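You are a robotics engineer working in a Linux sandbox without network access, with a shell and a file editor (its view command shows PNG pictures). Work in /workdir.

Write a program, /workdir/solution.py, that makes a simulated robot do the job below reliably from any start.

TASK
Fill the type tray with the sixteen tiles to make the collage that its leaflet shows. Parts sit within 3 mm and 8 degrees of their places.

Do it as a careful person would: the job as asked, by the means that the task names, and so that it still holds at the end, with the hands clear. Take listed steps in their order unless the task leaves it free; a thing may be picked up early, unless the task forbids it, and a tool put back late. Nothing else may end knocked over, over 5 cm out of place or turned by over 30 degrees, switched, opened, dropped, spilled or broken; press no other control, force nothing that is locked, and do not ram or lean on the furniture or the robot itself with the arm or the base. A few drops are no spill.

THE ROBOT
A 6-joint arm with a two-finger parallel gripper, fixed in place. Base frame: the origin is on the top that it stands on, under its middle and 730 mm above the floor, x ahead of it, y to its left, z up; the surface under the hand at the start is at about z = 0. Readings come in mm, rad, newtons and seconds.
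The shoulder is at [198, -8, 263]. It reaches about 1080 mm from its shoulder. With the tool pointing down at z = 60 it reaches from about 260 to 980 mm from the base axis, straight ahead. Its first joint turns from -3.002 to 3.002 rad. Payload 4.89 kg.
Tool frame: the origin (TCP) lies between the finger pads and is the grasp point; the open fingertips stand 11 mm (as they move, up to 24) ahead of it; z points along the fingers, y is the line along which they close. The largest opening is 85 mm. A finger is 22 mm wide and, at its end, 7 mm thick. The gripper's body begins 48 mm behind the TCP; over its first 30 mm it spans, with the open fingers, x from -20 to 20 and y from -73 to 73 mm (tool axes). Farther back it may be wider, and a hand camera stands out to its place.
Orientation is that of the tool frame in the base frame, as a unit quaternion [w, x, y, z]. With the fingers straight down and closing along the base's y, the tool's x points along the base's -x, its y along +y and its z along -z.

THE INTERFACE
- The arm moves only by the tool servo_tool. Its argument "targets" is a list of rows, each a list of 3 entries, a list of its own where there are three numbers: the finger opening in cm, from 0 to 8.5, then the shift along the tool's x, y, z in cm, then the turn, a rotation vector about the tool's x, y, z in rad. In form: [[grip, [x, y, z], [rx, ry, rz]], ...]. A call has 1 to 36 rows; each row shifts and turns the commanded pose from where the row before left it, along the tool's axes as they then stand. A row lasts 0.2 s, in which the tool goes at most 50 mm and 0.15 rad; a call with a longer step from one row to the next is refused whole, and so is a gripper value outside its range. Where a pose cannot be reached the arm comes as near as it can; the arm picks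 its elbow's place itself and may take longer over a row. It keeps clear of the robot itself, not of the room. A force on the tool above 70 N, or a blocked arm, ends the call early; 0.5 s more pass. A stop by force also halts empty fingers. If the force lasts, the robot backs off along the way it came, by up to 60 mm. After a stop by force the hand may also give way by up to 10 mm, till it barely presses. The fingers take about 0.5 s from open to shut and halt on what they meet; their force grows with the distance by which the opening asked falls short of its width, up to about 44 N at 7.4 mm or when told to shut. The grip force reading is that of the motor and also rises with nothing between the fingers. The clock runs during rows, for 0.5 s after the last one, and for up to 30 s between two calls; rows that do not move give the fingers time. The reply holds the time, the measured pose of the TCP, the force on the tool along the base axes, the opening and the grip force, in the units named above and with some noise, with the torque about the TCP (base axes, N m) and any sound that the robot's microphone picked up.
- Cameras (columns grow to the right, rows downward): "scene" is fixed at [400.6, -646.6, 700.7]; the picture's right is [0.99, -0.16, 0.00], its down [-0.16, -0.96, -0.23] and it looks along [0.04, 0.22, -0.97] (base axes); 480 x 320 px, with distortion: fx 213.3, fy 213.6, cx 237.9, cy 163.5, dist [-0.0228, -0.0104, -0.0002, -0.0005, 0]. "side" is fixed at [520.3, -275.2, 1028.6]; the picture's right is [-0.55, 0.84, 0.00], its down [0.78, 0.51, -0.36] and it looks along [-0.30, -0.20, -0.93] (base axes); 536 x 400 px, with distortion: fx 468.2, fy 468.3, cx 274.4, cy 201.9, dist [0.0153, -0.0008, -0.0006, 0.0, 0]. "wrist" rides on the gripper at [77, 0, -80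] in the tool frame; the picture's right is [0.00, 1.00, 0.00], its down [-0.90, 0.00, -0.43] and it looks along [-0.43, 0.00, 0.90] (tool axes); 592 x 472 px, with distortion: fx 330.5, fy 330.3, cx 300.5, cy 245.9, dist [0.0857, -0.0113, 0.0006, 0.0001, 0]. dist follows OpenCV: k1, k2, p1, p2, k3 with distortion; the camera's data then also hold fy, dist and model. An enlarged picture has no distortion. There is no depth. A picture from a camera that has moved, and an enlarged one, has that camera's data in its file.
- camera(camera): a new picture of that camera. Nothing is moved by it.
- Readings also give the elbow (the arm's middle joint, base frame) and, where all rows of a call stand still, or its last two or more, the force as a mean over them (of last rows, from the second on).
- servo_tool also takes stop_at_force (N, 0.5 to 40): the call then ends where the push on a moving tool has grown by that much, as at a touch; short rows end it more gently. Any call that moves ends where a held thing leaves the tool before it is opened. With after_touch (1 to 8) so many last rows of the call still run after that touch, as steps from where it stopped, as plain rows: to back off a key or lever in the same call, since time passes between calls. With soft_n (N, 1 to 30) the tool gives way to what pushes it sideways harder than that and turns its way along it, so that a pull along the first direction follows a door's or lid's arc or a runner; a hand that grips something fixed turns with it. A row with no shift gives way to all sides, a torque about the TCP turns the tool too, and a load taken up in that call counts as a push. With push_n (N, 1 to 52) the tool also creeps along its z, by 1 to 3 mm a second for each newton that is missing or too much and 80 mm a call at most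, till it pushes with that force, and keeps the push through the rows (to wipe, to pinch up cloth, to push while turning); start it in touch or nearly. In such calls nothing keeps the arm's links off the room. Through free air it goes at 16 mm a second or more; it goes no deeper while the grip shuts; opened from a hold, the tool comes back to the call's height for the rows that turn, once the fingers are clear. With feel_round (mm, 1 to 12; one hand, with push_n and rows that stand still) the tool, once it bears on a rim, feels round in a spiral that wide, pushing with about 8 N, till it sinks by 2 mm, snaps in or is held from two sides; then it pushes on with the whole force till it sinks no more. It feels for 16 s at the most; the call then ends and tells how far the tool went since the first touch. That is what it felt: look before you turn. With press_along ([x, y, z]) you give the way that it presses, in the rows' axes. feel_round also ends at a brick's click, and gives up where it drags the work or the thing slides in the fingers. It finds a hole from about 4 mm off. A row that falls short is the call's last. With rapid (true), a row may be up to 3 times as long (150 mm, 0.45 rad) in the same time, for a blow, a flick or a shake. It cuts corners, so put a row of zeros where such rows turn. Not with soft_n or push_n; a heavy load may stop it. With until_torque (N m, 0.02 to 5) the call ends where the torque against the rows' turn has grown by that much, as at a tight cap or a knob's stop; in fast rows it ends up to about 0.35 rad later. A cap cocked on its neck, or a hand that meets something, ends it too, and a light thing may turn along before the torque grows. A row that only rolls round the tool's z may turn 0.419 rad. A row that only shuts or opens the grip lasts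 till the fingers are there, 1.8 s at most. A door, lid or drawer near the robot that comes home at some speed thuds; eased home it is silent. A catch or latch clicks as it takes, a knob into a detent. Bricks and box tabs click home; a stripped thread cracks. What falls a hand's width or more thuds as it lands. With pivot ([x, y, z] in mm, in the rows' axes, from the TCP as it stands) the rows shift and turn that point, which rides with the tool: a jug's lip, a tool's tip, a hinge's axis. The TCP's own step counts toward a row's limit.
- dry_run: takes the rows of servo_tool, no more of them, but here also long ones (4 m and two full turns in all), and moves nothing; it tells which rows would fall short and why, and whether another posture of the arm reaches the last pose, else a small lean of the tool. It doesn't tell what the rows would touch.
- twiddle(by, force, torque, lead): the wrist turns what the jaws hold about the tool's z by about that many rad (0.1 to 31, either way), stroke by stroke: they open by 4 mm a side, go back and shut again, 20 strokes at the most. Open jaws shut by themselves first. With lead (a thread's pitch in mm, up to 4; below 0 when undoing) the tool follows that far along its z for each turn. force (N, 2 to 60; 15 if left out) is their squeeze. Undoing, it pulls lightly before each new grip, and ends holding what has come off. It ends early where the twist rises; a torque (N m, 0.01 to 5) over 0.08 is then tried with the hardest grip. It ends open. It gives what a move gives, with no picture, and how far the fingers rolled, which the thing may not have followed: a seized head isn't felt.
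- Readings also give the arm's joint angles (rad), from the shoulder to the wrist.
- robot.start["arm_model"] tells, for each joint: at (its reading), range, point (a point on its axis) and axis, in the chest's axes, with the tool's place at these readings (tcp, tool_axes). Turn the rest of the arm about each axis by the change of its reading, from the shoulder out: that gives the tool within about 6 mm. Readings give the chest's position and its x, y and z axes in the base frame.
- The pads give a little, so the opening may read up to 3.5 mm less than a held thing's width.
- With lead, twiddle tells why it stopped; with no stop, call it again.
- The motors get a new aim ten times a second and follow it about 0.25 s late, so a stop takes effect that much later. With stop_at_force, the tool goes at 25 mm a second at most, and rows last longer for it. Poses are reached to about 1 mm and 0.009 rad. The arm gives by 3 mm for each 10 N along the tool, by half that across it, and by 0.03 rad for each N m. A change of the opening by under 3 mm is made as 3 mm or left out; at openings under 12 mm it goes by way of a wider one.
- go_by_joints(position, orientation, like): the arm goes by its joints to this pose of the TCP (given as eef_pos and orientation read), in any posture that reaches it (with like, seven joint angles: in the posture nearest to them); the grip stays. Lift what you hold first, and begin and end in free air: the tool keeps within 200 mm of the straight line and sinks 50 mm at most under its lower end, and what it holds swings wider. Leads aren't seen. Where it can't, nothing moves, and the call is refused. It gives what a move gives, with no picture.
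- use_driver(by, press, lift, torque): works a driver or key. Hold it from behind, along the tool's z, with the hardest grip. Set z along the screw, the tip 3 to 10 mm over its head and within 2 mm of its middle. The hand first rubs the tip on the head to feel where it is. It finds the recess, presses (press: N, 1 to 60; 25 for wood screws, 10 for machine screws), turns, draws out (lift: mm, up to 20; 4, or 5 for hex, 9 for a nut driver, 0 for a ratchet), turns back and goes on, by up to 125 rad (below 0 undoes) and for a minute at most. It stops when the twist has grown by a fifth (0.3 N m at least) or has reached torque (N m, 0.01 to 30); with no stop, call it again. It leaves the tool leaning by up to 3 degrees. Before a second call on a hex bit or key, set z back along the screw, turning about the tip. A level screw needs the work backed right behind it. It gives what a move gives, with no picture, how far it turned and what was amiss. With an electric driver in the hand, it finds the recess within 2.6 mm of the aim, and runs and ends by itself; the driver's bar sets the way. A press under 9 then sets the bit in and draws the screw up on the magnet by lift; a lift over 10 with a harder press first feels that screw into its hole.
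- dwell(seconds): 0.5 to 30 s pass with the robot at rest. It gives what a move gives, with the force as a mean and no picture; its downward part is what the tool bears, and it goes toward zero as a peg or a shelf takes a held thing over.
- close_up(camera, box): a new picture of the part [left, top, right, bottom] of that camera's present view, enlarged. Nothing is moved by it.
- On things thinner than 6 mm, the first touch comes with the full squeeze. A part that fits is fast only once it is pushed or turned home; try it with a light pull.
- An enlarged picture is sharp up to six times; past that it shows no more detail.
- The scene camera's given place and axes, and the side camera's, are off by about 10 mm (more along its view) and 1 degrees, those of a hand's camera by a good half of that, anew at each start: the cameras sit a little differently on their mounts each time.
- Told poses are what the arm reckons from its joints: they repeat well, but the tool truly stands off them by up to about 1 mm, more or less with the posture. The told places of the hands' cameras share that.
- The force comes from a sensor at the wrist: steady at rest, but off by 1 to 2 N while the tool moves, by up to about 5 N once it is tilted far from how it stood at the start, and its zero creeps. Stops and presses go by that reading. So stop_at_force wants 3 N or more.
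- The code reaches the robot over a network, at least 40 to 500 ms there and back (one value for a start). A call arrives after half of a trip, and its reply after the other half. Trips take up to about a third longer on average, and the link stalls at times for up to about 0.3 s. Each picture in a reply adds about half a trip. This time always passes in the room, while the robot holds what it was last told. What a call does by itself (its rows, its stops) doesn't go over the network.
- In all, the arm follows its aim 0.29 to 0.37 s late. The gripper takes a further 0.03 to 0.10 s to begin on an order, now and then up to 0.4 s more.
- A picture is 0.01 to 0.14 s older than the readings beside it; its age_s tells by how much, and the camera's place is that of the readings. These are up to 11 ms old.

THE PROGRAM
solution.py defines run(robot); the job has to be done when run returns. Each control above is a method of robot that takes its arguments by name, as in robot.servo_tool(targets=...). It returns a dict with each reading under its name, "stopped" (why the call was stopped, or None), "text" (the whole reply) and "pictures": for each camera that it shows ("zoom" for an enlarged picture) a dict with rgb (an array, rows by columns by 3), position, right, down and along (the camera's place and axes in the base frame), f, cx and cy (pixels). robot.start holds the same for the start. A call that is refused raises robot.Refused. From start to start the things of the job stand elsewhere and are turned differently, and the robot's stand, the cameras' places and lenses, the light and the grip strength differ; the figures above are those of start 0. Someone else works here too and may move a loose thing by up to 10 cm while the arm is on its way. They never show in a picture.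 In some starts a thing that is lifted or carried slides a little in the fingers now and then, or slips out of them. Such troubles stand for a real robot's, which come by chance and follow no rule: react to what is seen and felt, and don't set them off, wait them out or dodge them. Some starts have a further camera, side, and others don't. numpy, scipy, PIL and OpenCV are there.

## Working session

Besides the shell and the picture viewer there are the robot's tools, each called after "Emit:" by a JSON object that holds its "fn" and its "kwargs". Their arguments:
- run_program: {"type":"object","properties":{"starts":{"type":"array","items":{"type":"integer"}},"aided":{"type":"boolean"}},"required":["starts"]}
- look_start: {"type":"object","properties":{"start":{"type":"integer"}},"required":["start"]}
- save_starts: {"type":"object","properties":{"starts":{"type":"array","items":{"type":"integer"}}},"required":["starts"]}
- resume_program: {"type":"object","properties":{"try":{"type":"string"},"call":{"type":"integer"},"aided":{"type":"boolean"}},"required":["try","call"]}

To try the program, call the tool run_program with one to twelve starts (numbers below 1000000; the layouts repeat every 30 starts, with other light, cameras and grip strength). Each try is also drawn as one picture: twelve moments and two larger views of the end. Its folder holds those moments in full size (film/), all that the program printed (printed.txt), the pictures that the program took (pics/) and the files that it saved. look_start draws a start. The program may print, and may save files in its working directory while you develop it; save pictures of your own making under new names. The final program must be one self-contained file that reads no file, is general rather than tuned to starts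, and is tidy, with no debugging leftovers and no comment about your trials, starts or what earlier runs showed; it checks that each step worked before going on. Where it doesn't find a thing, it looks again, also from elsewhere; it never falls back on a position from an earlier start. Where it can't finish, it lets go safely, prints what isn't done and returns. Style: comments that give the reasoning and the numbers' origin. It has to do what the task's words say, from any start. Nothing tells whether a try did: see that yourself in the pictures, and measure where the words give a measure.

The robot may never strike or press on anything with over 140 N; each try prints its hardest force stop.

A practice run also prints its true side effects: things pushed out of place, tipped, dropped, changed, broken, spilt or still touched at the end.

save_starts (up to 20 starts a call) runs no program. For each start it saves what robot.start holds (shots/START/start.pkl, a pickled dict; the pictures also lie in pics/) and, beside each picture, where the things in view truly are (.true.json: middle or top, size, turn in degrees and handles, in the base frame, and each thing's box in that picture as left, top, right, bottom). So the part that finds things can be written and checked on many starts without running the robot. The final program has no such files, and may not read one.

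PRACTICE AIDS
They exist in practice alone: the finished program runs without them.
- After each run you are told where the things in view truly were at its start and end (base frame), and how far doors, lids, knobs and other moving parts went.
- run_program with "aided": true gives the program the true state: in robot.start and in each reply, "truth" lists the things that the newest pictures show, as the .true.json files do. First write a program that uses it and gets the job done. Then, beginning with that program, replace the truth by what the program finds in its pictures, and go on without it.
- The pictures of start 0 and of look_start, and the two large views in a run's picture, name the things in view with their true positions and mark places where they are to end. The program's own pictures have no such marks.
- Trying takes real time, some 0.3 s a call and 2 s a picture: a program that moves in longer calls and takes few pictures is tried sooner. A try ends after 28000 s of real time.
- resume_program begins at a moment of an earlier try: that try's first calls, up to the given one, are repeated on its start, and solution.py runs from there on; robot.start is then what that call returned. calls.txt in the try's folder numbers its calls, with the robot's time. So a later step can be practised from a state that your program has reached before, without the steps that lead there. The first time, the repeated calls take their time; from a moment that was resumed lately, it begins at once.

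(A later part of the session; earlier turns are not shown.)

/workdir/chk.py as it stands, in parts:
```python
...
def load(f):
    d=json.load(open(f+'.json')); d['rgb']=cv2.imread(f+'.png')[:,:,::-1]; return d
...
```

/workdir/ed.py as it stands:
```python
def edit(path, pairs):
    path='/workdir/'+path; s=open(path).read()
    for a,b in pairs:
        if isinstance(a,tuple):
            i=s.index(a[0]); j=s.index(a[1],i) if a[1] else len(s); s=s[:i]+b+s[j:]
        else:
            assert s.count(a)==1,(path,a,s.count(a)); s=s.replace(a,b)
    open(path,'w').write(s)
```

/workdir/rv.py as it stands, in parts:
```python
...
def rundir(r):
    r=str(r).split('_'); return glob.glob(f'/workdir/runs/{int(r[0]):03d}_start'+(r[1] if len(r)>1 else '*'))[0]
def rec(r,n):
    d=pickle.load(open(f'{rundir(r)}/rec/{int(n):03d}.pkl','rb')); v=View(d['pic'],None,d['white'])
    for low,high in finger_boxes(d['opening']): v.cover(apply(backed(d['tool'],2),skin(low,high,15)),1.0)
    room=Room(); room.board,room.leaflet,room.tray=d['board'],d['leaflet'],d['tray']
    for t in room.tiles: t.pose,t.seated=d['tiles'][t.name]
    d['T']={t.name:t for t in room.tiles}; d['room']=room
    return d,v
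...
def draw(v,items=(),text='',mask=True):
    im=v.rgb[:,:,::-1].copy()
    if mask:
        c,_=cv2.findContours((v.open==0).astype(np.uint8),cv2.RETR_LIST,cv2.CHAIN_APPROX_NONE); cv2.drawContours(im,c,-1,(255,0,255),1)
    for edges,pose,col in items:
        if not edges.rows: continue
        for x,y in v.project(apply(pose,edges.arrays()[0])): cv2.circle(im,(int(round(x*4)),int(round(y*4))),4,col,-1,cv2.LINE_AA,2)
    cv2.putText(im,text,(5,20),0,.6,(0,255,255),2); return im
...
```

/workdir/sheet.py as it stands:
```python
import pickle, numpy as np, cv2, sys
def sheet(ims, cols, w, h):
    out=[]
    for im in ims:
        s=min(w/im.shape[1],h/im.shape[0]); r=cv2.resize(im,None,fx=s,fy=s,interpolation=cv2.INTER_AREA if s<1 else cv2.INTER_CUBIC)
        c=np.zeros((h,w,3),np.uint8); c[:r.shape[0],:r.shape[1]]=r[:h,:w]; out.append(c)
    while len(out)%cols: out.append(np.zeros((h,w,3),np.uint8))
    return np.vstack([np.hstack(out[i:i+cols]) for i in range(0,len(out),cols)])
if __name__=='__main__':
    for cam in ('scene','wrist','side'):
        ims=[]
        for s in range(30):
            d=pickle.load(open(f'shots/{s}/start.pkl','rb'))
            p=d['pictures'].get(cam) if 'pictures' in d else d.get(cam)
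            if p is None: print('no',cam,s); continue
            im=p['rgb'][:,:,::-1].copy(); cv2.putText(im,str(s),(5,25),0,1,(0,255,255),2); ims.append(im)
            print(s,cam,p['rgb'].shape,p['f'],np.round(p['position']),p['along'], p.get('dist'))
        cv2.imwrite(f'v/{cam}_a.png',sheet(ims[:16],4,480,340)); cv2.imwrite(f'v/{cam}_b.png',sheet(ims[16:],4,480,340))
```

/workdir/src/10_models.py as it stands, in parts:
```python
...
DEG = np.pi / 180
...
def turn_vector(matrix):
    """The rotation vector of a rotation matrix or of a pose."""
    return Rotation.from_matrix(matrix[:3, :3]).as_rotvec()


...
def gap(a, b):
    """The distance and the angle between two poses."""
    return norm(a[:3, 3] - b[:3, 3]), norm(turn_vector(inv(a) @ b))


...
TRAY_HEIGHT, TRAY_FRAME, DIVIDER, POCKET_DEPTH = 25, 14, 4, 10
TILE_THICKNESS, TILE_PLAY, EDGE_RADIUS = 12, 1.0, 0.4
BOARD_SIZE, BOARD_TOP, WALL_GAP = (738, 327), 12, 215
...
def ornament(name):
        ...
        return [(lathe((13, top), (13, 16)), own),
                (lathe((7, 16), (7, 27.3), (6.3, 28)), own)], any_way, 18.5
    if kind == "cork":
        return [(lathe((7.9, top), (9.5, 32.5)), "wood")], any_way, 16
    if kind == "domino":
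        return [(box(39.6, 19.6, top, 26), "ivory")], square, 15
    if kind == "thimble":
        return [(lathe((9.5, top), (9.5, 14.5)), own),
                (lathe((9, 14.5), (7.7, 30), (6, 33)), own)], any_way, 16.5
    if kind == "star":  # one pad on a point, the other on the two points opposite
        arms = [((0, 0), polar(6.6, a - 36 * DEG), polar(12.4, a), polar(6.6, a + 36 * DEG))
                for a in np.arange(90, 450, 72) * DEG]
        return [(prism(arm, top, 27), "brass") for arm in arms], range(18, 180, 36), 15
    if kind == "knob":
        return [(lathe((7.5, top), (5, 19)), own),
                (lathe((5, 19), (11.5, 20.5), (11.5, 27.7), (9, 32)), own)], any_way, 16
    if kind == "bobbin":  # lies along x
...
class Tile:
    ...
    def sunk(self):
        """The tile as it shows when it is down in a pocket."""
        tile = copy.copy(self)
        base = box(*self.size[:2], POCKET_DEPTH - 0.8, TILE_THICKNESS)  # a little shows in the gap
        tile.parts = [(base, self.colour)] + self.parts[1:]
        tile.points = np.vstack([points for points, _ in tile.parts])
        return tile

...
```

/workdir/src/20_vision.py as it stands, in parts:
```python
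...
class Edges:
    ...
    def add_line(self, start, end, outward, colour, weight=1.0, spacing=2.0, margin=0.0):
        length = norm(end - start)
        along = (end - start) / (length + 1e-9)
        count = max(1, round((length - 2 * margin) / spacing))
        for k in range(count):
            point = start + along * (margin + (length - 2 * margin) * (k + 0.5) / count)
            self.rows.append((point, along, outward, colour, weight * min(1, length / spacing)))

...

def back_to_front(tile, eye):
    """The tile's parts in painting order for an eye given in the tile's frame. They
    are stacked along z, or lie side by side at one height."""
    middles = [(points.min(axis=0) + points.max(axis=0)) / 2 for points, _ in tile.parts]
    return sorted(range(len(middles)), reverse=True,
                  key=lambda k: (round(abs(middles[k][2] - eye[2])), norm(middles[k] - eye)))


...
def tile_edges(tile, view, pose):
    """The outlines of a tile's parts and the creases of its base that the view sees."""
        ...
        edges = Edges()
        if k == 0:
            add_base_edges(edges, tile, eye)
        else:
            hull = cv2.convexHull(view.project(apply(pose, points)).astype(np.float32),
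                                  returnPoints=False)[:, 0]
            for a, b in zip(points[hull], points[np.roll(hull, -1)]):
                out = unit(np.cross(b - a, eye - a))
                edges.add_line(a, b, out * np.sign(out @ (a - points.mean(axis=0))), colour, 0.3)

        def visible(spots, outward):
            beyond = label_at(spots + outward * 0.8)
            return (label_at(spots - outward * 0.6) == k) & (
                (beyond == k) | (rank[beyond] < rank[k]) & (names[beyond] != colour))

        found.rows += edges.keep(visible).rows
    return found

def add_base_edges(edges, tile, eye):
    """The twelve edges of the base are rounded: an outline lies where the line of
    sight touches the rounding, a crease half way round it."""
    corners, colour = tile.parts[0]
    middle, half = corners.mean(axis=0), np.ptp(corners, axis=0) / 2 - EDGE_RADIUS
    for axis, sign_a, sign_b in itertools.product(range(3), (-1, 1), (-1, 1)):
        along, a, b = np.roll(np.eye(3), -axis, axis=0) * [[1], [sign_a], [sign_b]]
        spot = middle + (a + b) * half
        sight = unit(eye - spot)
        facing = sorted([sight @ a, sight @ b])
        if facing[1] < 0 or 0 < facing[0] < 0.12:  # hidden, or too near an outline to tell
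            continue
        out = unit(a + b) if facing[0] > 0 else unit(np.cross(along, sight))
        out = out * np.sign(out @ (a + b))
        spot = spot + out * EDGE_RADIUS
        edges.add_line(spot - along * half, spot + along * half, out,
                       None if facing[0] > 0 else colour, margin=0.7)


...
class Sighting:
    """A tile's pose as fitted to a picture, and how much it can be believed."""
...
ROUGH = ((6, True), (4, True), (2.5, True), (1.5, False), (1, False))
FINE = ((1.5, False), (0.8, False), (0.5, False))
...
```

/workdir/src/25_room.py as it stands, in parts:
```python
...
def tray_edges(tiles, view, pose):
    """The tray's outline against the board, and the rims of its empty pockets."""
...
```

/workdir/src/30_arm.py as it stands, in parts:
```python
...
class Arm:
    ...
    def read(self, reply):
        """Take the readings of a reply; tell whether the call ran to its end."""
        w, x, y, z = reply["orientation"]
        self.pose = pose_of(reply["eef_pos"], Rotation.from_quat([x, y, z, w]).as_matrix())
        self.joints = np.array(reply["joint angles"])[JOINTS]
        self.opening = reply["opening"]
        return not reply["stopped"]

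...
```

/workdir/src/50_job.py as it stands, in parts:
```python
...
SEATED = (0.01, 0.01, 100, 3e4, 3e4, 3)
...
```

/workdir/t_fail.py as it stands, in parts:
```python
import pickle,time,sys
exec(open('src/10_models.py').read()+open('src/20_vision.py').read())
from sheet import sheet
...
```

```bash
cd /workdir; cat > /tmp/e5.py <<'E'
exec(open('/workdir/ed.py').read())
edit('src/20_vision.py',[
("""                edges.add_line(a, b, out * np.sign(out @ (a - points.mean(axis=0))), colour, 0.3)
""","""                out *= np.sign(out @ (a - points.mean(axis=0)))
                rounding = out * 0.45 * (abs(out[2]) > 0.4)  # at the ornaments' tops and feet
                edges.add_line(a - rounding, b - rounding, out, colour, ORN_W)
"""),
("""        edges.add_line(spot - along * half, spot + along * half, out,
                       None if facing[0] > 0 else colour, margin=0.7)
""","""        kind = (None, CREASE_W) if facing[0] > 0 else (colour, 1.0)
        edges.add_line(spot - along * half, spot + along * half, out, *kind, margin=0.7)
"""),
("def back_to_front","ORN_W, CREASE_W = 0.3, 0.2\n\n\ndef back_to_front"),
])
edit('src/10_models.py',[("= 12, 1.0, 0.4","= 12, 1.0, 0.6"),("(7.7, 30), (6, 33))","(7.5, 30), (5.6, 32.9))")])
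E
python /tmp/e5.py; cat > t_held.py <<'E'
from rv import *
import rv,re
num=lambda s:np.array(re.findall(r'-?\d+\.\d*(?:e-?\d+)?',s),float)
C=[c for c in pickle.load(open('v/cache.pkl','rb')) if c[2]=='held']; data=[]
for r,n,kind,name,E,P0 in C:
    L=open(rundir(r)+'/log.txt').read().split('\n'); k=[i for i,l in enumerate(L) if f'measure_load #{n} ' in l][0]
    e=None
    if 'lower_in True' in L[k+1] and ' sits ' in L[k+2]: e=num(L[k+2].split(')')[1])[:2]-num(L[k+1].split('first')[1])[1:3]
    d,v=rec(r,n); data.append((r,n,d['T'][name],v,E,P0,e,d['tool'],'lower_in False' in L[k+1]))
for spec in sys.argv[1:]:
    rv.ORN_W,rv.CREASE_W,kz,kt=map(float,spec.split(',')); A=[];B=[];F=[];Q=[]
    for r,n,t,v,E,P0,e,tool,failed in data:
        s=Sighting(t,v,E,ROUGH[1:]+FINE[1:],(.01,.01,kz,kt,kt,10)); P=s.pose; Q.append(s.quality)
        y=inv(E)[:3,:3]@tool[:3,1]; R=np.array([np.cross(y,-Z),y,Z]); D=inv(E)@P
        B.append([*(R@D[:3,3]),*(R@turn_vector(D)/DEG)]); delta=R@(inv(P0)@P)[:3,3]
        if e is not None: A.append(R[:2,:2]@e-delta[:2])
        if failed: F.append(round(float(delta[0]),1))
    A=np.array(A);B=np.array(B); print(spec,'err',A.mean(0),A.std(0),'d',np.median(B,0),B.std(0),'q',np.percentile(Q,[1,50]),F,flush=True)
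E
python t_held.py 0.3,1,0.01,10 0.3,0.2,0.01,10 0.6,0.1,0.01,10 0.3,0.2,0.01,1000 > /tmp/a & python t_held.py 0.3,0.2,0.01,100000 0.3,0.2,1,1000 0.3,0.2,1,100000 0.3,0.2,10,100000 > /tmp/b; wait; cat /tmp/a /tmp/b
```

```text
0.3,1,0.01,10 err [ 0.09 -0.05] [0.48 0.25] d [ 0.33 -0.03 -0.15  0.09  0.08  0.  ] [0.75 0.32 0.74 0.66 2.47 0.79] q [0.47 0.73] [0.5, 0.2, 0.0, 0.2, -0.1, 0.1, -1.4]
0.3,0.2,0.01,10 err [ 0.16 -0.06] [0.39 0.29] d [ 0.24 -0.02 -0.02  0.03 -0.11  0.03] [0.54 0.32 0.66 0.7  1.86 0.75] q [0.46 0.73] [-1.3, 0.2, 0.1, 0.2, -0.1, 0.1, -1.4]
0.6,0.1,0.01,10 err [ 0.16 -0.06] [0.45 0.27] d [ 0.28 -0.01 -0.06  0.02 -0.12 -0.  ] [0.56 0.36 0.71 0.94 1.81 0.76] q [0.48 0.7 ] [-1.3, 0.2, -0.1, 0.1, -0.1, 0.1, -1.4]
0.3,0.2,0.01,1000 err [ 0.17 -0.08] [0.5 0.3] d [ 0.24 -0.01  0.02 -0.   -0.01  0.04] [0.46 0.22 0.67 0.03 0.05 0.74] q [0.51 0.72] [-1.2, 0.2, 0.1, 0.1, -0.1, 0.1, -1.3]
0.3,0.2,0.01,100000 err [ 0.17 -0.08] [0.49 0.3 ] d [ 0.25 -0.01  0.03 -0.   -0.    0.03] [0.47 0.22 0.69 0.   0.   0.75] q [0.5  0.72] [-1.2, 0.2, 0.1, 0.2, -0.1, 0.1, -1.3]
0.3,0.2,1,1000 err [ 0.14 -0.09] [0.55 0.31] d [ 0.24 -0.01  0.   -0.   -0.    0.04] [0.47 0.25 0.09 0.02 0.08 0.74] q [0.39 0.69] [-1.3, 0.1, -0.1, -0.3, 0.8, 0.6, -2.0]
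0.3,0.2,1,100000 err [ 0.14 -0.06] [0.55 0.33] d [ 0.22 -0.01  0.   -0.   -0.    0.04] [0.48 0.25 0.1  0.   0.   0.73] q [0.37 0.71] [-1.3, 0.1, -0.1, -0.3, 0.8, 0.6, -2.1]
0.3,0.2,10,100000 err [ 0.14 -0.1 ] [0.56 0.32] d [ 0.22 -0.02 -0.   -0.   -0.    0.05] [0.56 0.26 0.   0.   0.   0.72] q [0.38 0.69] [-1.3, 0.0, -0.1, -0.3, 0.8, 0.6, -2.1]
```

```bash
cd /workdir; cat > /tmp/t.py <<'E'
exec(open('t_held.py').read().split('for spec')[0])
for r,n,t,v,E,P0,e,tool,failed in data:
    a=Sighting(t,v,E,ROUGH[1:]+FINE[1:],(.01,.01,.01,10,10,10)); b=Sighting(t,v,E,ROUGH[1:]+FINE[1:],(.01,.01,.01,1e3,1e3,10))
    c=Sighting(t,v,b.pose,FINE[1:],(.01,.01,.01,10,10,10))
    if gap(a.pose,b.pose)[1]>1.8*DEG or failed or gap(b.pose,E)[0]>1.6: print(r,n,t.name,'F' if failed else '',dd(E,a.pose),f'{a.support:.2f}|',(inv(E)@b.pose)[:3,3],f'{b.support:.2f}|',(turn_vector(inv(E)@c.pose)/DEG)[:2],f'{c.support:.2f}')
E
python - < /tmp/t.py
```

```text
12_0 24 blue thimble  [ 0.29 -1.02 -0.69] [-1.73 -3.25 -0.62] 0.70| [ 0.06 -0.53 -1.22] 0.74| [-0.22 -0.35] 0.75
12_0 52 black finial F [-0.97  0.16  0.  ] [ 0.24 -0.05  0.18] 0.73| [-1.06  0.14  0.04] 0.73| [0.23 0.12] 0.75
12_0 82 red thimble  [-1.16 -0.15 -0.81] [-0.99  6.12 -0.29] 0.81| [-0.54  0.05 -0.34] 0.90| [-0.32  0.28] 0.87
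12_0 88 blue domino  [-0.36 -0.9  -0.65] [-2.17  1.27  0.31] 0.82| [-0.11 -0.94  0.26] 0.72| [-1.59  1.19] 0.80
12_1 30 red domino  [-0.64  0.07 -0.85] [-0.04  2.05 -0.31] 0.81| [-0.44  0.15 -0.19] 0.86| [0.26 1.45] 0.77
12_1 41 teal cog F [ 0.03 -0.01  0.56] [-0.42 -0.64  0.08] 0.87| [-0.04  0.06  0.46] 0.85| [-0.24 -0.6 ] 0.84
12_1 90 red thimble  [ 0.82  0.04 -1.38] [ 0.17 -0.59  0.59] 0.91| [ 0.74  0.01 -1.43] 0.92| [ 0.24 -0.66] 0.86
12_1 94 red thimble  [-1.11  0.34 -0.54] [0.83 5.62 0.53] 0.82| [-0.27  0.3  -0.71] 0.87| [0.53 0.12] 0.77
12_1 98 blue domino  [ 0.21  0.52 -1.72] [-0.53 -0.72 -0.1 ] 0.77| [-0.12  0.58 -1.82] 0.69| [-0.36  0.31] 0.72
12_2 71 yellow bobbin  [-0.32 -2.6   0.78] [-4.34 -0.03  0.16] 0.79| [-0.29 -1.81  0.46] 0.69| [-0.94  0.29] 0.65
12_2 75 pink knob  [-0.46 -0.08 -0.8 ] [0.53 1.75 0.04] 0.72| [-0.53 -0.02 -0.16] 0.65| [0.77 1.64] 0.66
12_2 79 pink bobbin F [-0.51 -0.03  0.41] [0.03 0.11 0.15] 0.77| [-0.52 -0.04  0.54] 0.83| [ 0.   -0.02] 0.77
12_2 89 cream cog F [-0.3  -0.1   1.05] [-0.14  0.05  0.07] 0.88| [-0.26 -0.06  0.98] 0.92| [-0.17 -0.02] 0.87
12_2 97 red thimble  [-0.91 -0.29  0.05] [-1.29  4.83 -0.3 ] 0.81| [-0.52 -0.07  0.48] 0.78| [0.02 0.03] 0.75
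12_2 103 blue domino  [-0.02 -1.2  -0.46] [-3.57  0.51  0.35] 0.66| [ 0.09 -0.8   0.2 ] 0.63| [-0.3  -0.11] 0.62
12_20 24 blue thimble F [ 0.98 -0.17 -1.24] [-0.54 -2.8  -0.3 ] 0.85| [ 0.91 -0.03 -1.79] 0.86| [-1.36  0.33] 0.81
12_20 69 black finial  [-0.36  0.02 -0.93] [0.72 3.81 0.37] 0.84| [ 0.12 -0.16 -0.83] 0.91| [-0.52  1.26] 0.84
12_20 99 red thimble  [-0.54  0.4  -0.26] [1.53 5.74 1.13] 0.86| [ 0.15  0.15 -0.21] 0.87| [0.93 0.6 ] 0.80
12_5 25 blue thimble  [-1.61 -0.09 -0.42] [-0.47  5.68 -0.16] 0.87| [-1.04  0.05  0.07] 0.89| [ 0.28 -0.04] 0.87
12_5 29 red domino  [-0.24  2.13 -2.37] [3.98 0.47 0.54] 0.78| [-0.03  0.57 -2.1 ] 0.59| [ 2.29 -0.04] 0.75
12_5 55 green reel  [-0.97 -0.07  0.65] [-0.19 -1.81 -0.14] 0.83| [-1.21 -0.03  0.43] 0.79| [-0.12 -1.76] 0.82
12_5 58 black finial  [-0.15  0.9  -0.98] [ 1.37 -0.03 -0.06] 0.80| [ 0.31  0.9  -1.51] 0.77| [0.36 0.11] 0.81
12_5 62 black finial  [-0.19 -0.2  -0.74] [-0.54  4.66 -0.7 ] 0.81| [ 0.62  0.01 -0.89] 0.83| [0.43 1.22] 0.87
12_5 78 yellow knob F [-0.62  0.   -0.97] [ 0.08 -0.12  0.11] 0.86| [-0.62 -0.01 -0.99] 0.81| [ 0.13 -0.04] 0.90
12_5 88 red thimble  [-1.36 -0.22 -0.77] [-0.99  5.95 -0.62] 0.77| [-0.95  0.01 -0.03] 0.79| [-0.86  0.08] 0.84
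12_8 24 blue thimble  [-1.17 -0.18  0.04] [-0.73  5.68 -0.33] 0.90| [-0.77 -0.02  0.85] 0.91| [ 0.17 -0.16] 0.91
12_8 42 teal nut F [-0.    0.19  0.65] [0.35 0.43 0.03] 0.87| [0.06 0.1  0.61] 0.87| [0.38 0.42] 0.88
```

```bash
cd /workdir; grep -h track_tray runs/012_*/log.txt | awk '{print $NF}' | sort -n | head -12 | tr '\n' ' '; grep -n "#2[5-9] " runs/012_start2/log.txt | cut -c1-130; python - <<'E'
from rv import *
ims=[]
for r,n in(('12_2',27),('12_20',25)):
    d,v=rec(r,n); P=rec(r,n+1)[0]['tray']; ims.append(draw(v,[(tray_edges(d['room'].tiles,v,P),P,(0,255,0))],f"{r} {n} {d['who']}"))
d,v=rec('12_0',92); items=[]
for t in d['room'].tiles:
    s=Sighting(t.sunk(),v,d['tray']@t.seat,FINE,SEATED)
    if s.shown>.9: items.append((tile_edges(t.sunk(),v,s.pose),s.pose,(0,255,0))); print(t.name,round(s.support,2),round(s.quality,2),end='; ')
ims.append(draw(v,items))
cv2.imwrite('v/a.png',sheet(ims,3,592,476))
E
```

```text
0.44 0.51 0.60 0.60 0.62 0.62 0.63 0.63 0.65 0.65 0.66 0.67 76:170 sits #25 blue thimble True q0.63(s0.68 b0.87 t0.64 x0.00) [-0.17 -0.03  0.  ] [- 
80:178 sight #26 red domino q 0.58 [321.2 -722.3 12.0 y65.0 t0.0]
82:194 track_tray #27 True [353.0 -457.0 36.7 y-86.0 t0.2] sup 0.44
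83:194 measure_load #28 True q0.71(s0.75 b0.90 t0.73 x0.00) d [-0.42 -0.1  -0.47] [-0.28  2.32  0.31]
85:207 sits #29 red domino True q0.64(s0.67 b0.91 t0.76 x0.00) [-0.3   0.15  0.  ] [  
red domino 0.42 0.4; cream cork 0.54 0.5; teal cog 0.39 0.36; black finial 0.58 0.51; yellow bobbin 0.71 0.69; pink knob 0.54 0.49; cream cog 0.66 0.63; red thimble 0.38 0.32; blue domino 0.67 0.59; 
```

View /workdir/v/a.png

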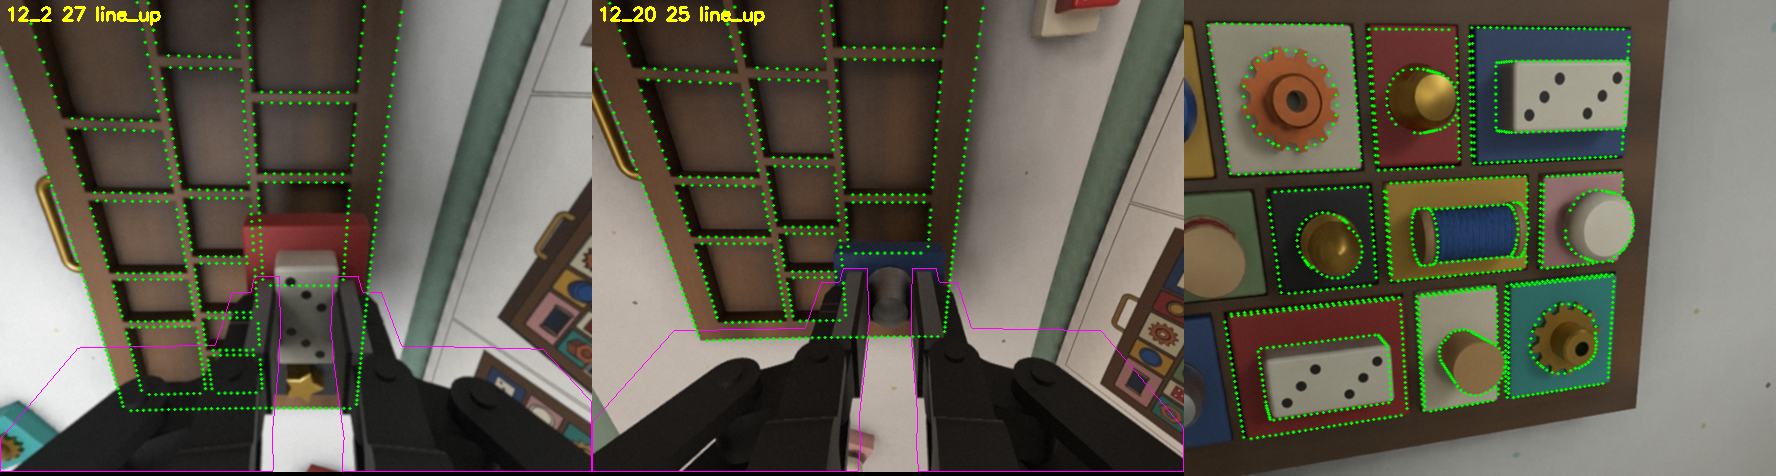

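```bash
cd /workdir && wc -l src/*.py && cat src/10_models.py
```

```text
  297 src/10_models.py
  433 src/20_vision.py
  260 src/25_room.py
  194 src/30_arm.py
  317 src/40_job.py
  354 src/50_job.py
 1855 total
"""Fill the type tray with its sixteen tiles, as the leaflet shows them.

The tiles lie flush in pockets with half a millimetre of play a side, so each is
held by its ornament and lined up by sight:

1. The fixed cameras tell roughly where the work board is. The hand camera is then
   calibrated on the tray, and surveys the board, the leaflet and the tiles.
2. Tile by tile, in the leaflet's order, the hand looks closely, grips, measures
   tile and pocket from one spot above the tray, lowers the tile by feel, lets go
   and looks whether it sits.
3. A tile that lies on its side, or cannot be reached in a way that also suits its
   pocket, is first stood upright on a free spot. One that is gone is sought anew.

Lengths are in mm and angles in rad. A pose is a 4 x 4 matrix.
"""
import copy
import functools
import heapq
import itertools

import cv2
import numpy as np
from numpy.linalg import inv, norm
from scipy.ndimage import percentile_filter
from scipy.optimize import least_squares
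from scipy.spatial import ConvexHull
from scipy.spatial.transform import Rotation

# ---------------------------------------------------------------------- geometry

X, Y, Z = np.eye(3)
DEG = np.pi / 180


def turn(vector):
    """The rotation matrix of a rotation vector."""
    return cv2.Rodrigues(np.asarray(vector, float))[0]


def turn_vector(matrix):
    """The rotation vector of a rotation matrix or of a pose."""
    return Rotation.from_matrix(matrix[:3, :3]).as_rotvec()


def pose_of(place=(0, 0, 0), axes=np.eye(3)):
    pose = np.eye(4)
    pose[:3, :3], pose[:3, 3] = axes, place
    return pose


def spun(vector):
    """The pose that only turns, by a rotation vector."""
    return pose_of(axes=turn(vector))


def nudge(six):
    """The pose of a shift and a rotation vector, given as six numbers."""
    return pose_of(six[:3], turn(six[3:]))


def shifted(pose, by):
    """A pose moved along the base axes."""
    return pose_of(by) @ pose


def apply(pose, points):
    return points @ pose[:3, :3].T + pose[:3, 3]


def unit(vectors):
    return vectors / (norm(vectors, axis=-1, keepdims=True) + 1e-12)


def gap(a, b):
    """The distance and the angle between two poses."""
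    return norm(a[:3, 3] - b[:3, 3]), norm(turn_vector(inv(a) @ b))


def near(a, b, distance, degrees):
    apart, angle = gap(a, b)
    return apart < distance and angle < degrees * DEG


def tilt(pose):
    """How far a pose's z stands off the vertical."""
    return np.arccos(np.clip(pose[2, 2], -1, 1))


def grid(*ranges):
    return np.stack(np.meshgrid(*ranges, indexing="ij"), -1).reshape(-1, len(ranges)).astype(float)


def box(width, depth, low, high):
    """The corners of a box that is centred on the z axis."""
    return grid((-width / 2, width / 2), (-depth / 2, depth / 2), (low, high))


def polar(radius, angle):
    return radius * np.cos(angle), radius * np.sin(angle)


def prism(outline, low, high):
    return np.array([(x, y, z) for x, y in outline for z in (low, high)])


def lathe(*profile):
    """Points on a body of revolution about z, from pairs of radius and height."""
    return np.array([(*polar(r, a * DEG), z) for r, z in profile for a in range(0, 360, 12)])


# ------------------------------------------------------------ the things of the job

# Colours as log(red / green), log(blue / green) and log brightness, each less that
# of the white work board. Measured like this they don't depend on light or camera.
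COLOURS = {
    "board": (0.0, 0.0, -0.1), "table": (-0.16, -0.105, -0.55), "tray": (0.22, -0.19, -0.9),
    "teal": (-0.67, -0.03, -0.7), "cream": (0.04, -0.115, -0.2), "red": (0.86, -0.06, -1.0),
    "blue": (-0.29, 0.37, -0.85), "black": (-0.01, 0.0, -1.2), "pink": (0.27, 0.0, -0.3),
    "yellow": (0.21, -0.72, -0.45), "green": (-0.16, -0.28, -0.55), "brass": (0.23, -0.77, -0.9),
    "wood": (0.2, -0.35, -0.5), "ivory": (0.03, -0.075, -0.15), "steel": (-0.02, 0.0, -0.6),
    "copper": (0.54, -0.5, -0.8), "azure": (-0.43, 0.48, -0.75),
}
BACKGROUND = ("board", "table", "tray")

# The leaflet's steps 2 to 4: the rows from the back of the tray to its handle, each
# with its depth and its tiles from left to right with their pockets' widths.
COLLAGE = (
    (44, (("teal cog", 44), ("cream cork", 30), ("red domino", 58), ("blue thimble", 30),
          ("black star", 44))),
    (32, (("pink knob", 32), ("yellow bobbin", 50), ("black finial", 32), ("green reel", 32),
          ("cream die", 24), ("teal nut", 32))),
    (40, (("blue domino", 56), ("red thimble", 28), ("cream cog", 40), ("yellow knob", 28),
          ("pink bobbin", 54))),
)
ORNAMENT_COLOURS = {
    "teal cog": "brass", "cream cog": "copper", "blue thimble": "steel", "red thimble": "brass",
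    "pink knob": "ivory", "yellow knob": "azure",
}

# Sizes of the things themselves, measured in enlarged pictures and by touch. The
# tray's frame lies in the middle of its rim, with x to the right and y away from the
# handle; a tile's frame lies in the middle of its underside, turned as in the leaflet.
TRAY_SIZE, HANDLE_SIZE = (250, 152), (54, 19)
TRAY_HEIGHT, TRAY_FRAME, DIVIDER, POCKET_DEPTH = 25, 14, 4, 10
TILE_THICKNESS, TILE_PLAY, EDGE_RADIUS = 12, 1.0, 0.6
BOARD_SIZE, BOARD_TOP, WALL_GAP = (738, 327), 12, 215
RIM = BOARD_TOP + TRAY_HEIGHT
LEAFLET_SIZE, LEAFLET_LEAN, LEAFLET_STAND = (420, 297), 17.5 * DEG, 195


def ornament(name):
    """An ornament's convex parts as (points, colour), the directions in which the
    jaws can close on it (degrees from the tile's x) and the fingertips' height."""
    kind, own, top = name.split()[1], ORNAMENT_COLOURS.get(name), TILE_THICKNESS
    any_way, square = range(0, 180, 15), (0, 90)
    if kind == "cog":  # held by the hub, above the teeth
        return [(lathe((13, top), (13, 16)), own),
                (lathe((7, 16), (7, 27.3), (6.3, 28)), own)], any_way, 18.5
    if kind == "cork":
        return [(lathe((7.9, top), (9.5, 32.5)), "wood")], any_way, 16
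    if kind == "domino":
        return [(box(39.6, 19.6, top, 26), "ivory")], square, 15
    if kind == "thimble":
        return [(lathe((9.5, top), (9.5, 14.5)), own),
                (lathe((9, 14.5), (7.5, 30), (5.6, 32.9)), own)], any_way, 16.5
    if kind == "star":  # one pad on a point, the other on the two points opposite
        arms = [((0, 0), polar(6.6, a - 36 * DEG), polar(12.4, a), polar(6.6, a + 36 * DEG))
                for a in np.arange(90, 450, 72) * DEG]
        return [(prism(arm, top, 27), "brass") for arm in arms], range(18, 180, 36), 15
    if kind == "knob":
        return [(lathe((7.5, top), (5, 19)), own),
                (lathe((5, 19), (11.5, 20.5), (11.5, 27.7), (9, 32)), own)], any_way, 16
    if kind == "bobbin":  # lies along x
        spool = (((8.75, -17), (8.75, -13.5), "wood"), ((8.3, -13.5), (8.3, 13.5), "azure"),
                 ((8.75, 13.5), (8.75, 17), "wood"))
        return [(lathe(a, b)[:, [2, 0, 1]] + 21.6 * Z, c) for a, b, c in spool], square, 15
    if kind == "finial":
        return [(lathe((8.8, top), (8.8, 21.5), (5, 24.5)), "brass"),
                (lathe((5, 24.5), (8, 29.5), (6, 34.4), (0.5, 39)), "brass")], any_way, 15
    if kind == "reel":
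        return [(lathe((10, top), (10, 15)), "wood"), (lathe((9.3, 15), (9.3, 31.5)), "red"),
                (lathe((10, 31.5), (10, 34.5)), "wood")], any_way, 16
    if kind == "die":
        return [(box(16.6, 16.6, top, 29.3), "red")], square, 15
    hexagon = [polar(11.55, a * DEG) for a in range(30, 390, 60)]
    return [(prism(hexagon, top, 27), "copper")], (0, 60, 120), 15


class Tile:
    """A tile's shape, its seat in the tray and what is known of its whereabouts."""

    def __init__(self, name, pocket):
        x, y, width, depth = pocket
        self.name, self.pocket = name, pocket
        self.size = np.array([width - TILE_PLAY, depth - TILE_PLAY, TILE_THICKNESS])
        self.seat = pose_of((x, y, -POCKET_DEPTH))
        parts, self.jaw_angles, self.tip_height = ornament(name)
        self.colour = name.split()[0]
        self.parts = [(box(*self.size[:2], 0, TILE_THICKNESS), self.colour)] + parts
        self.points = np.vstack([points for points, _ in self.parts])
        self.height = self.points[:, 2].max()
        self.middle = Z * self.height * 0.4
        self.radius = norm(self.points - self.middle, axis=1).max()
        # In how many ways the base fits its pocket, and how many of them look like
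        # the leaflet: the star must point away from the handle, the nut's corners too.
        self.fits = 4 if width == depth else 2
        self.symmetry = {"star": 1, "nut": 2}.get(name.split()[1], self.fits)
        self.pose = None
        self.seated = False

    def alike(self):
        """The turns about its own z that leave the tile looking the same."""
        return [spun(Z * 2 * np.pi * k / self.symmetry) for k in range(self.symmetry)]

    def nearest(self, pose, other, ways=None):
        """The one of a pose's look-alikes, or of so many turns of it, that is nearest another."""
        ways = ways or self.symmetry
        return min((pose @ spun(Z * 2 * np.pi * k / ways) for k in range(ways)),
                   key=lambda turned: gap(turned, other)[1])

    def sunk(self):
        """The tile as it shows when it is down in a pocket."""
        tile = copy.copy(self)
        base = box(*self.size[:2], POCKET_DEPTH - 0.8, TILE_THICKNESS)  # a little shows in the gap
        tile.parts = [(base, self.colour)] + self.parts[1:]
        tile.points = np.vstack([points for points, _ in tile.parts])
        return tile

    def centre(self, pose=None):
        return apply(self.pose if pose is None else pose, self.middle)


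def make_tiles():
    """The tiles in the order of the leaflet's parts lists: row by row, right to left."""
    tiles, back = [], TRAY_SIZE[1] / 2 - TRAY_FRAME
    for depth, row in COLLAGE:
        right = TRAY_SIZE[0] / 2 - TRAY_FRAME
        for name, width in reversed(row):
            tiles.append(Tile(name, (right - width / 2, back - depth / 2, width, depth)))
            right -= width + DIVIDER
        back -= depth + DIVIDER
    return tiles


# --------------------------------------------------------------------- the robot

# The hand camera as it is told in the tool's frame; its true place is calibrated.
TOLD_MOUNT = pose_of((77, 0, -80), np.array([Y, -unit(np.array([0.903, 0, 0.43])),
                                             unit(np.array([-0.43, 0, 0.903]))]).T)
WIDE_OPEN = 85
FOOT_PLATE = (-150, -217, 0), (148, 217, 100)  # its lowest and highest corner


def tip_reach(opening):
    """How far the fingertips stand ahead of the TCP: 11 mm open, 24 mm shut."""
    return 24.2 - 13.4 * (opening / WIDE_OPEN) ** 2.35


def finger_boxes(opening):
    """The fingers as boxes (lowest and highest corner) in the tool's frame: the thin
    end, the thicker shank and the knuckle, as the hand camera shows them."""
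    tip, inner = tip_reach(opening), opening / 2
    one = (((-11, inner, tip - 10), (11, inner + 7, tip)),
           ((-11, inner, tip - 42), (11, inner + 12.5, tip - 10)),
           ((-19, inner, -48), (19, min(inner + 38, 73), tip - 42)))
    other = [((x0, -y1, z0), (x1, -y0, z1)) for (x0, y0, z0), (x1, y1, z1) in one]
    return np.array([*one, *other])


def skin(low, high, spacing):
    """Points all over the faces of a box."""
    points = grid(*(np.linspace(a, b, int((b - a) / spacing) + 2) for a, b in zip(low, high)))
    return points[(np.isclose(points, low) | np.isclose(points, high)).any(axis=1)]


# The gripper's body, the wrist behind it, and the camera with its bracket.
HAND_BODY = np.vstack([skin((-20, -62, -78), (20, 62, -48), 18),
                       lathe(*((42, z) for z in range(-190, -77, 28)))[::2],
                       skin((40, -24, -118), (100, 24, -66), 18)])


def balls(points, radius):
    return np.column_stack([points, np.full(len(points), radius)])


def hand_balls(opening):
    """Balls all over the hand, in the tool's frame. Where they lie far apart or the
    shape is unsure, their radius makes up for it."""
    fingers = [balls(skin(low, high, 4), 0) if high[2] > -12 else balls(skin(low, high, 12), 3)
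               for low, high in finger_boxes(opening)]
    return np.vstack([*fingers, balls(HAND_BODY, 8)])


def moved(pose, some_balls):
    return np.column_stack([apply(pose, some_balls[:, :3]), some_balls[:, 3]])
```

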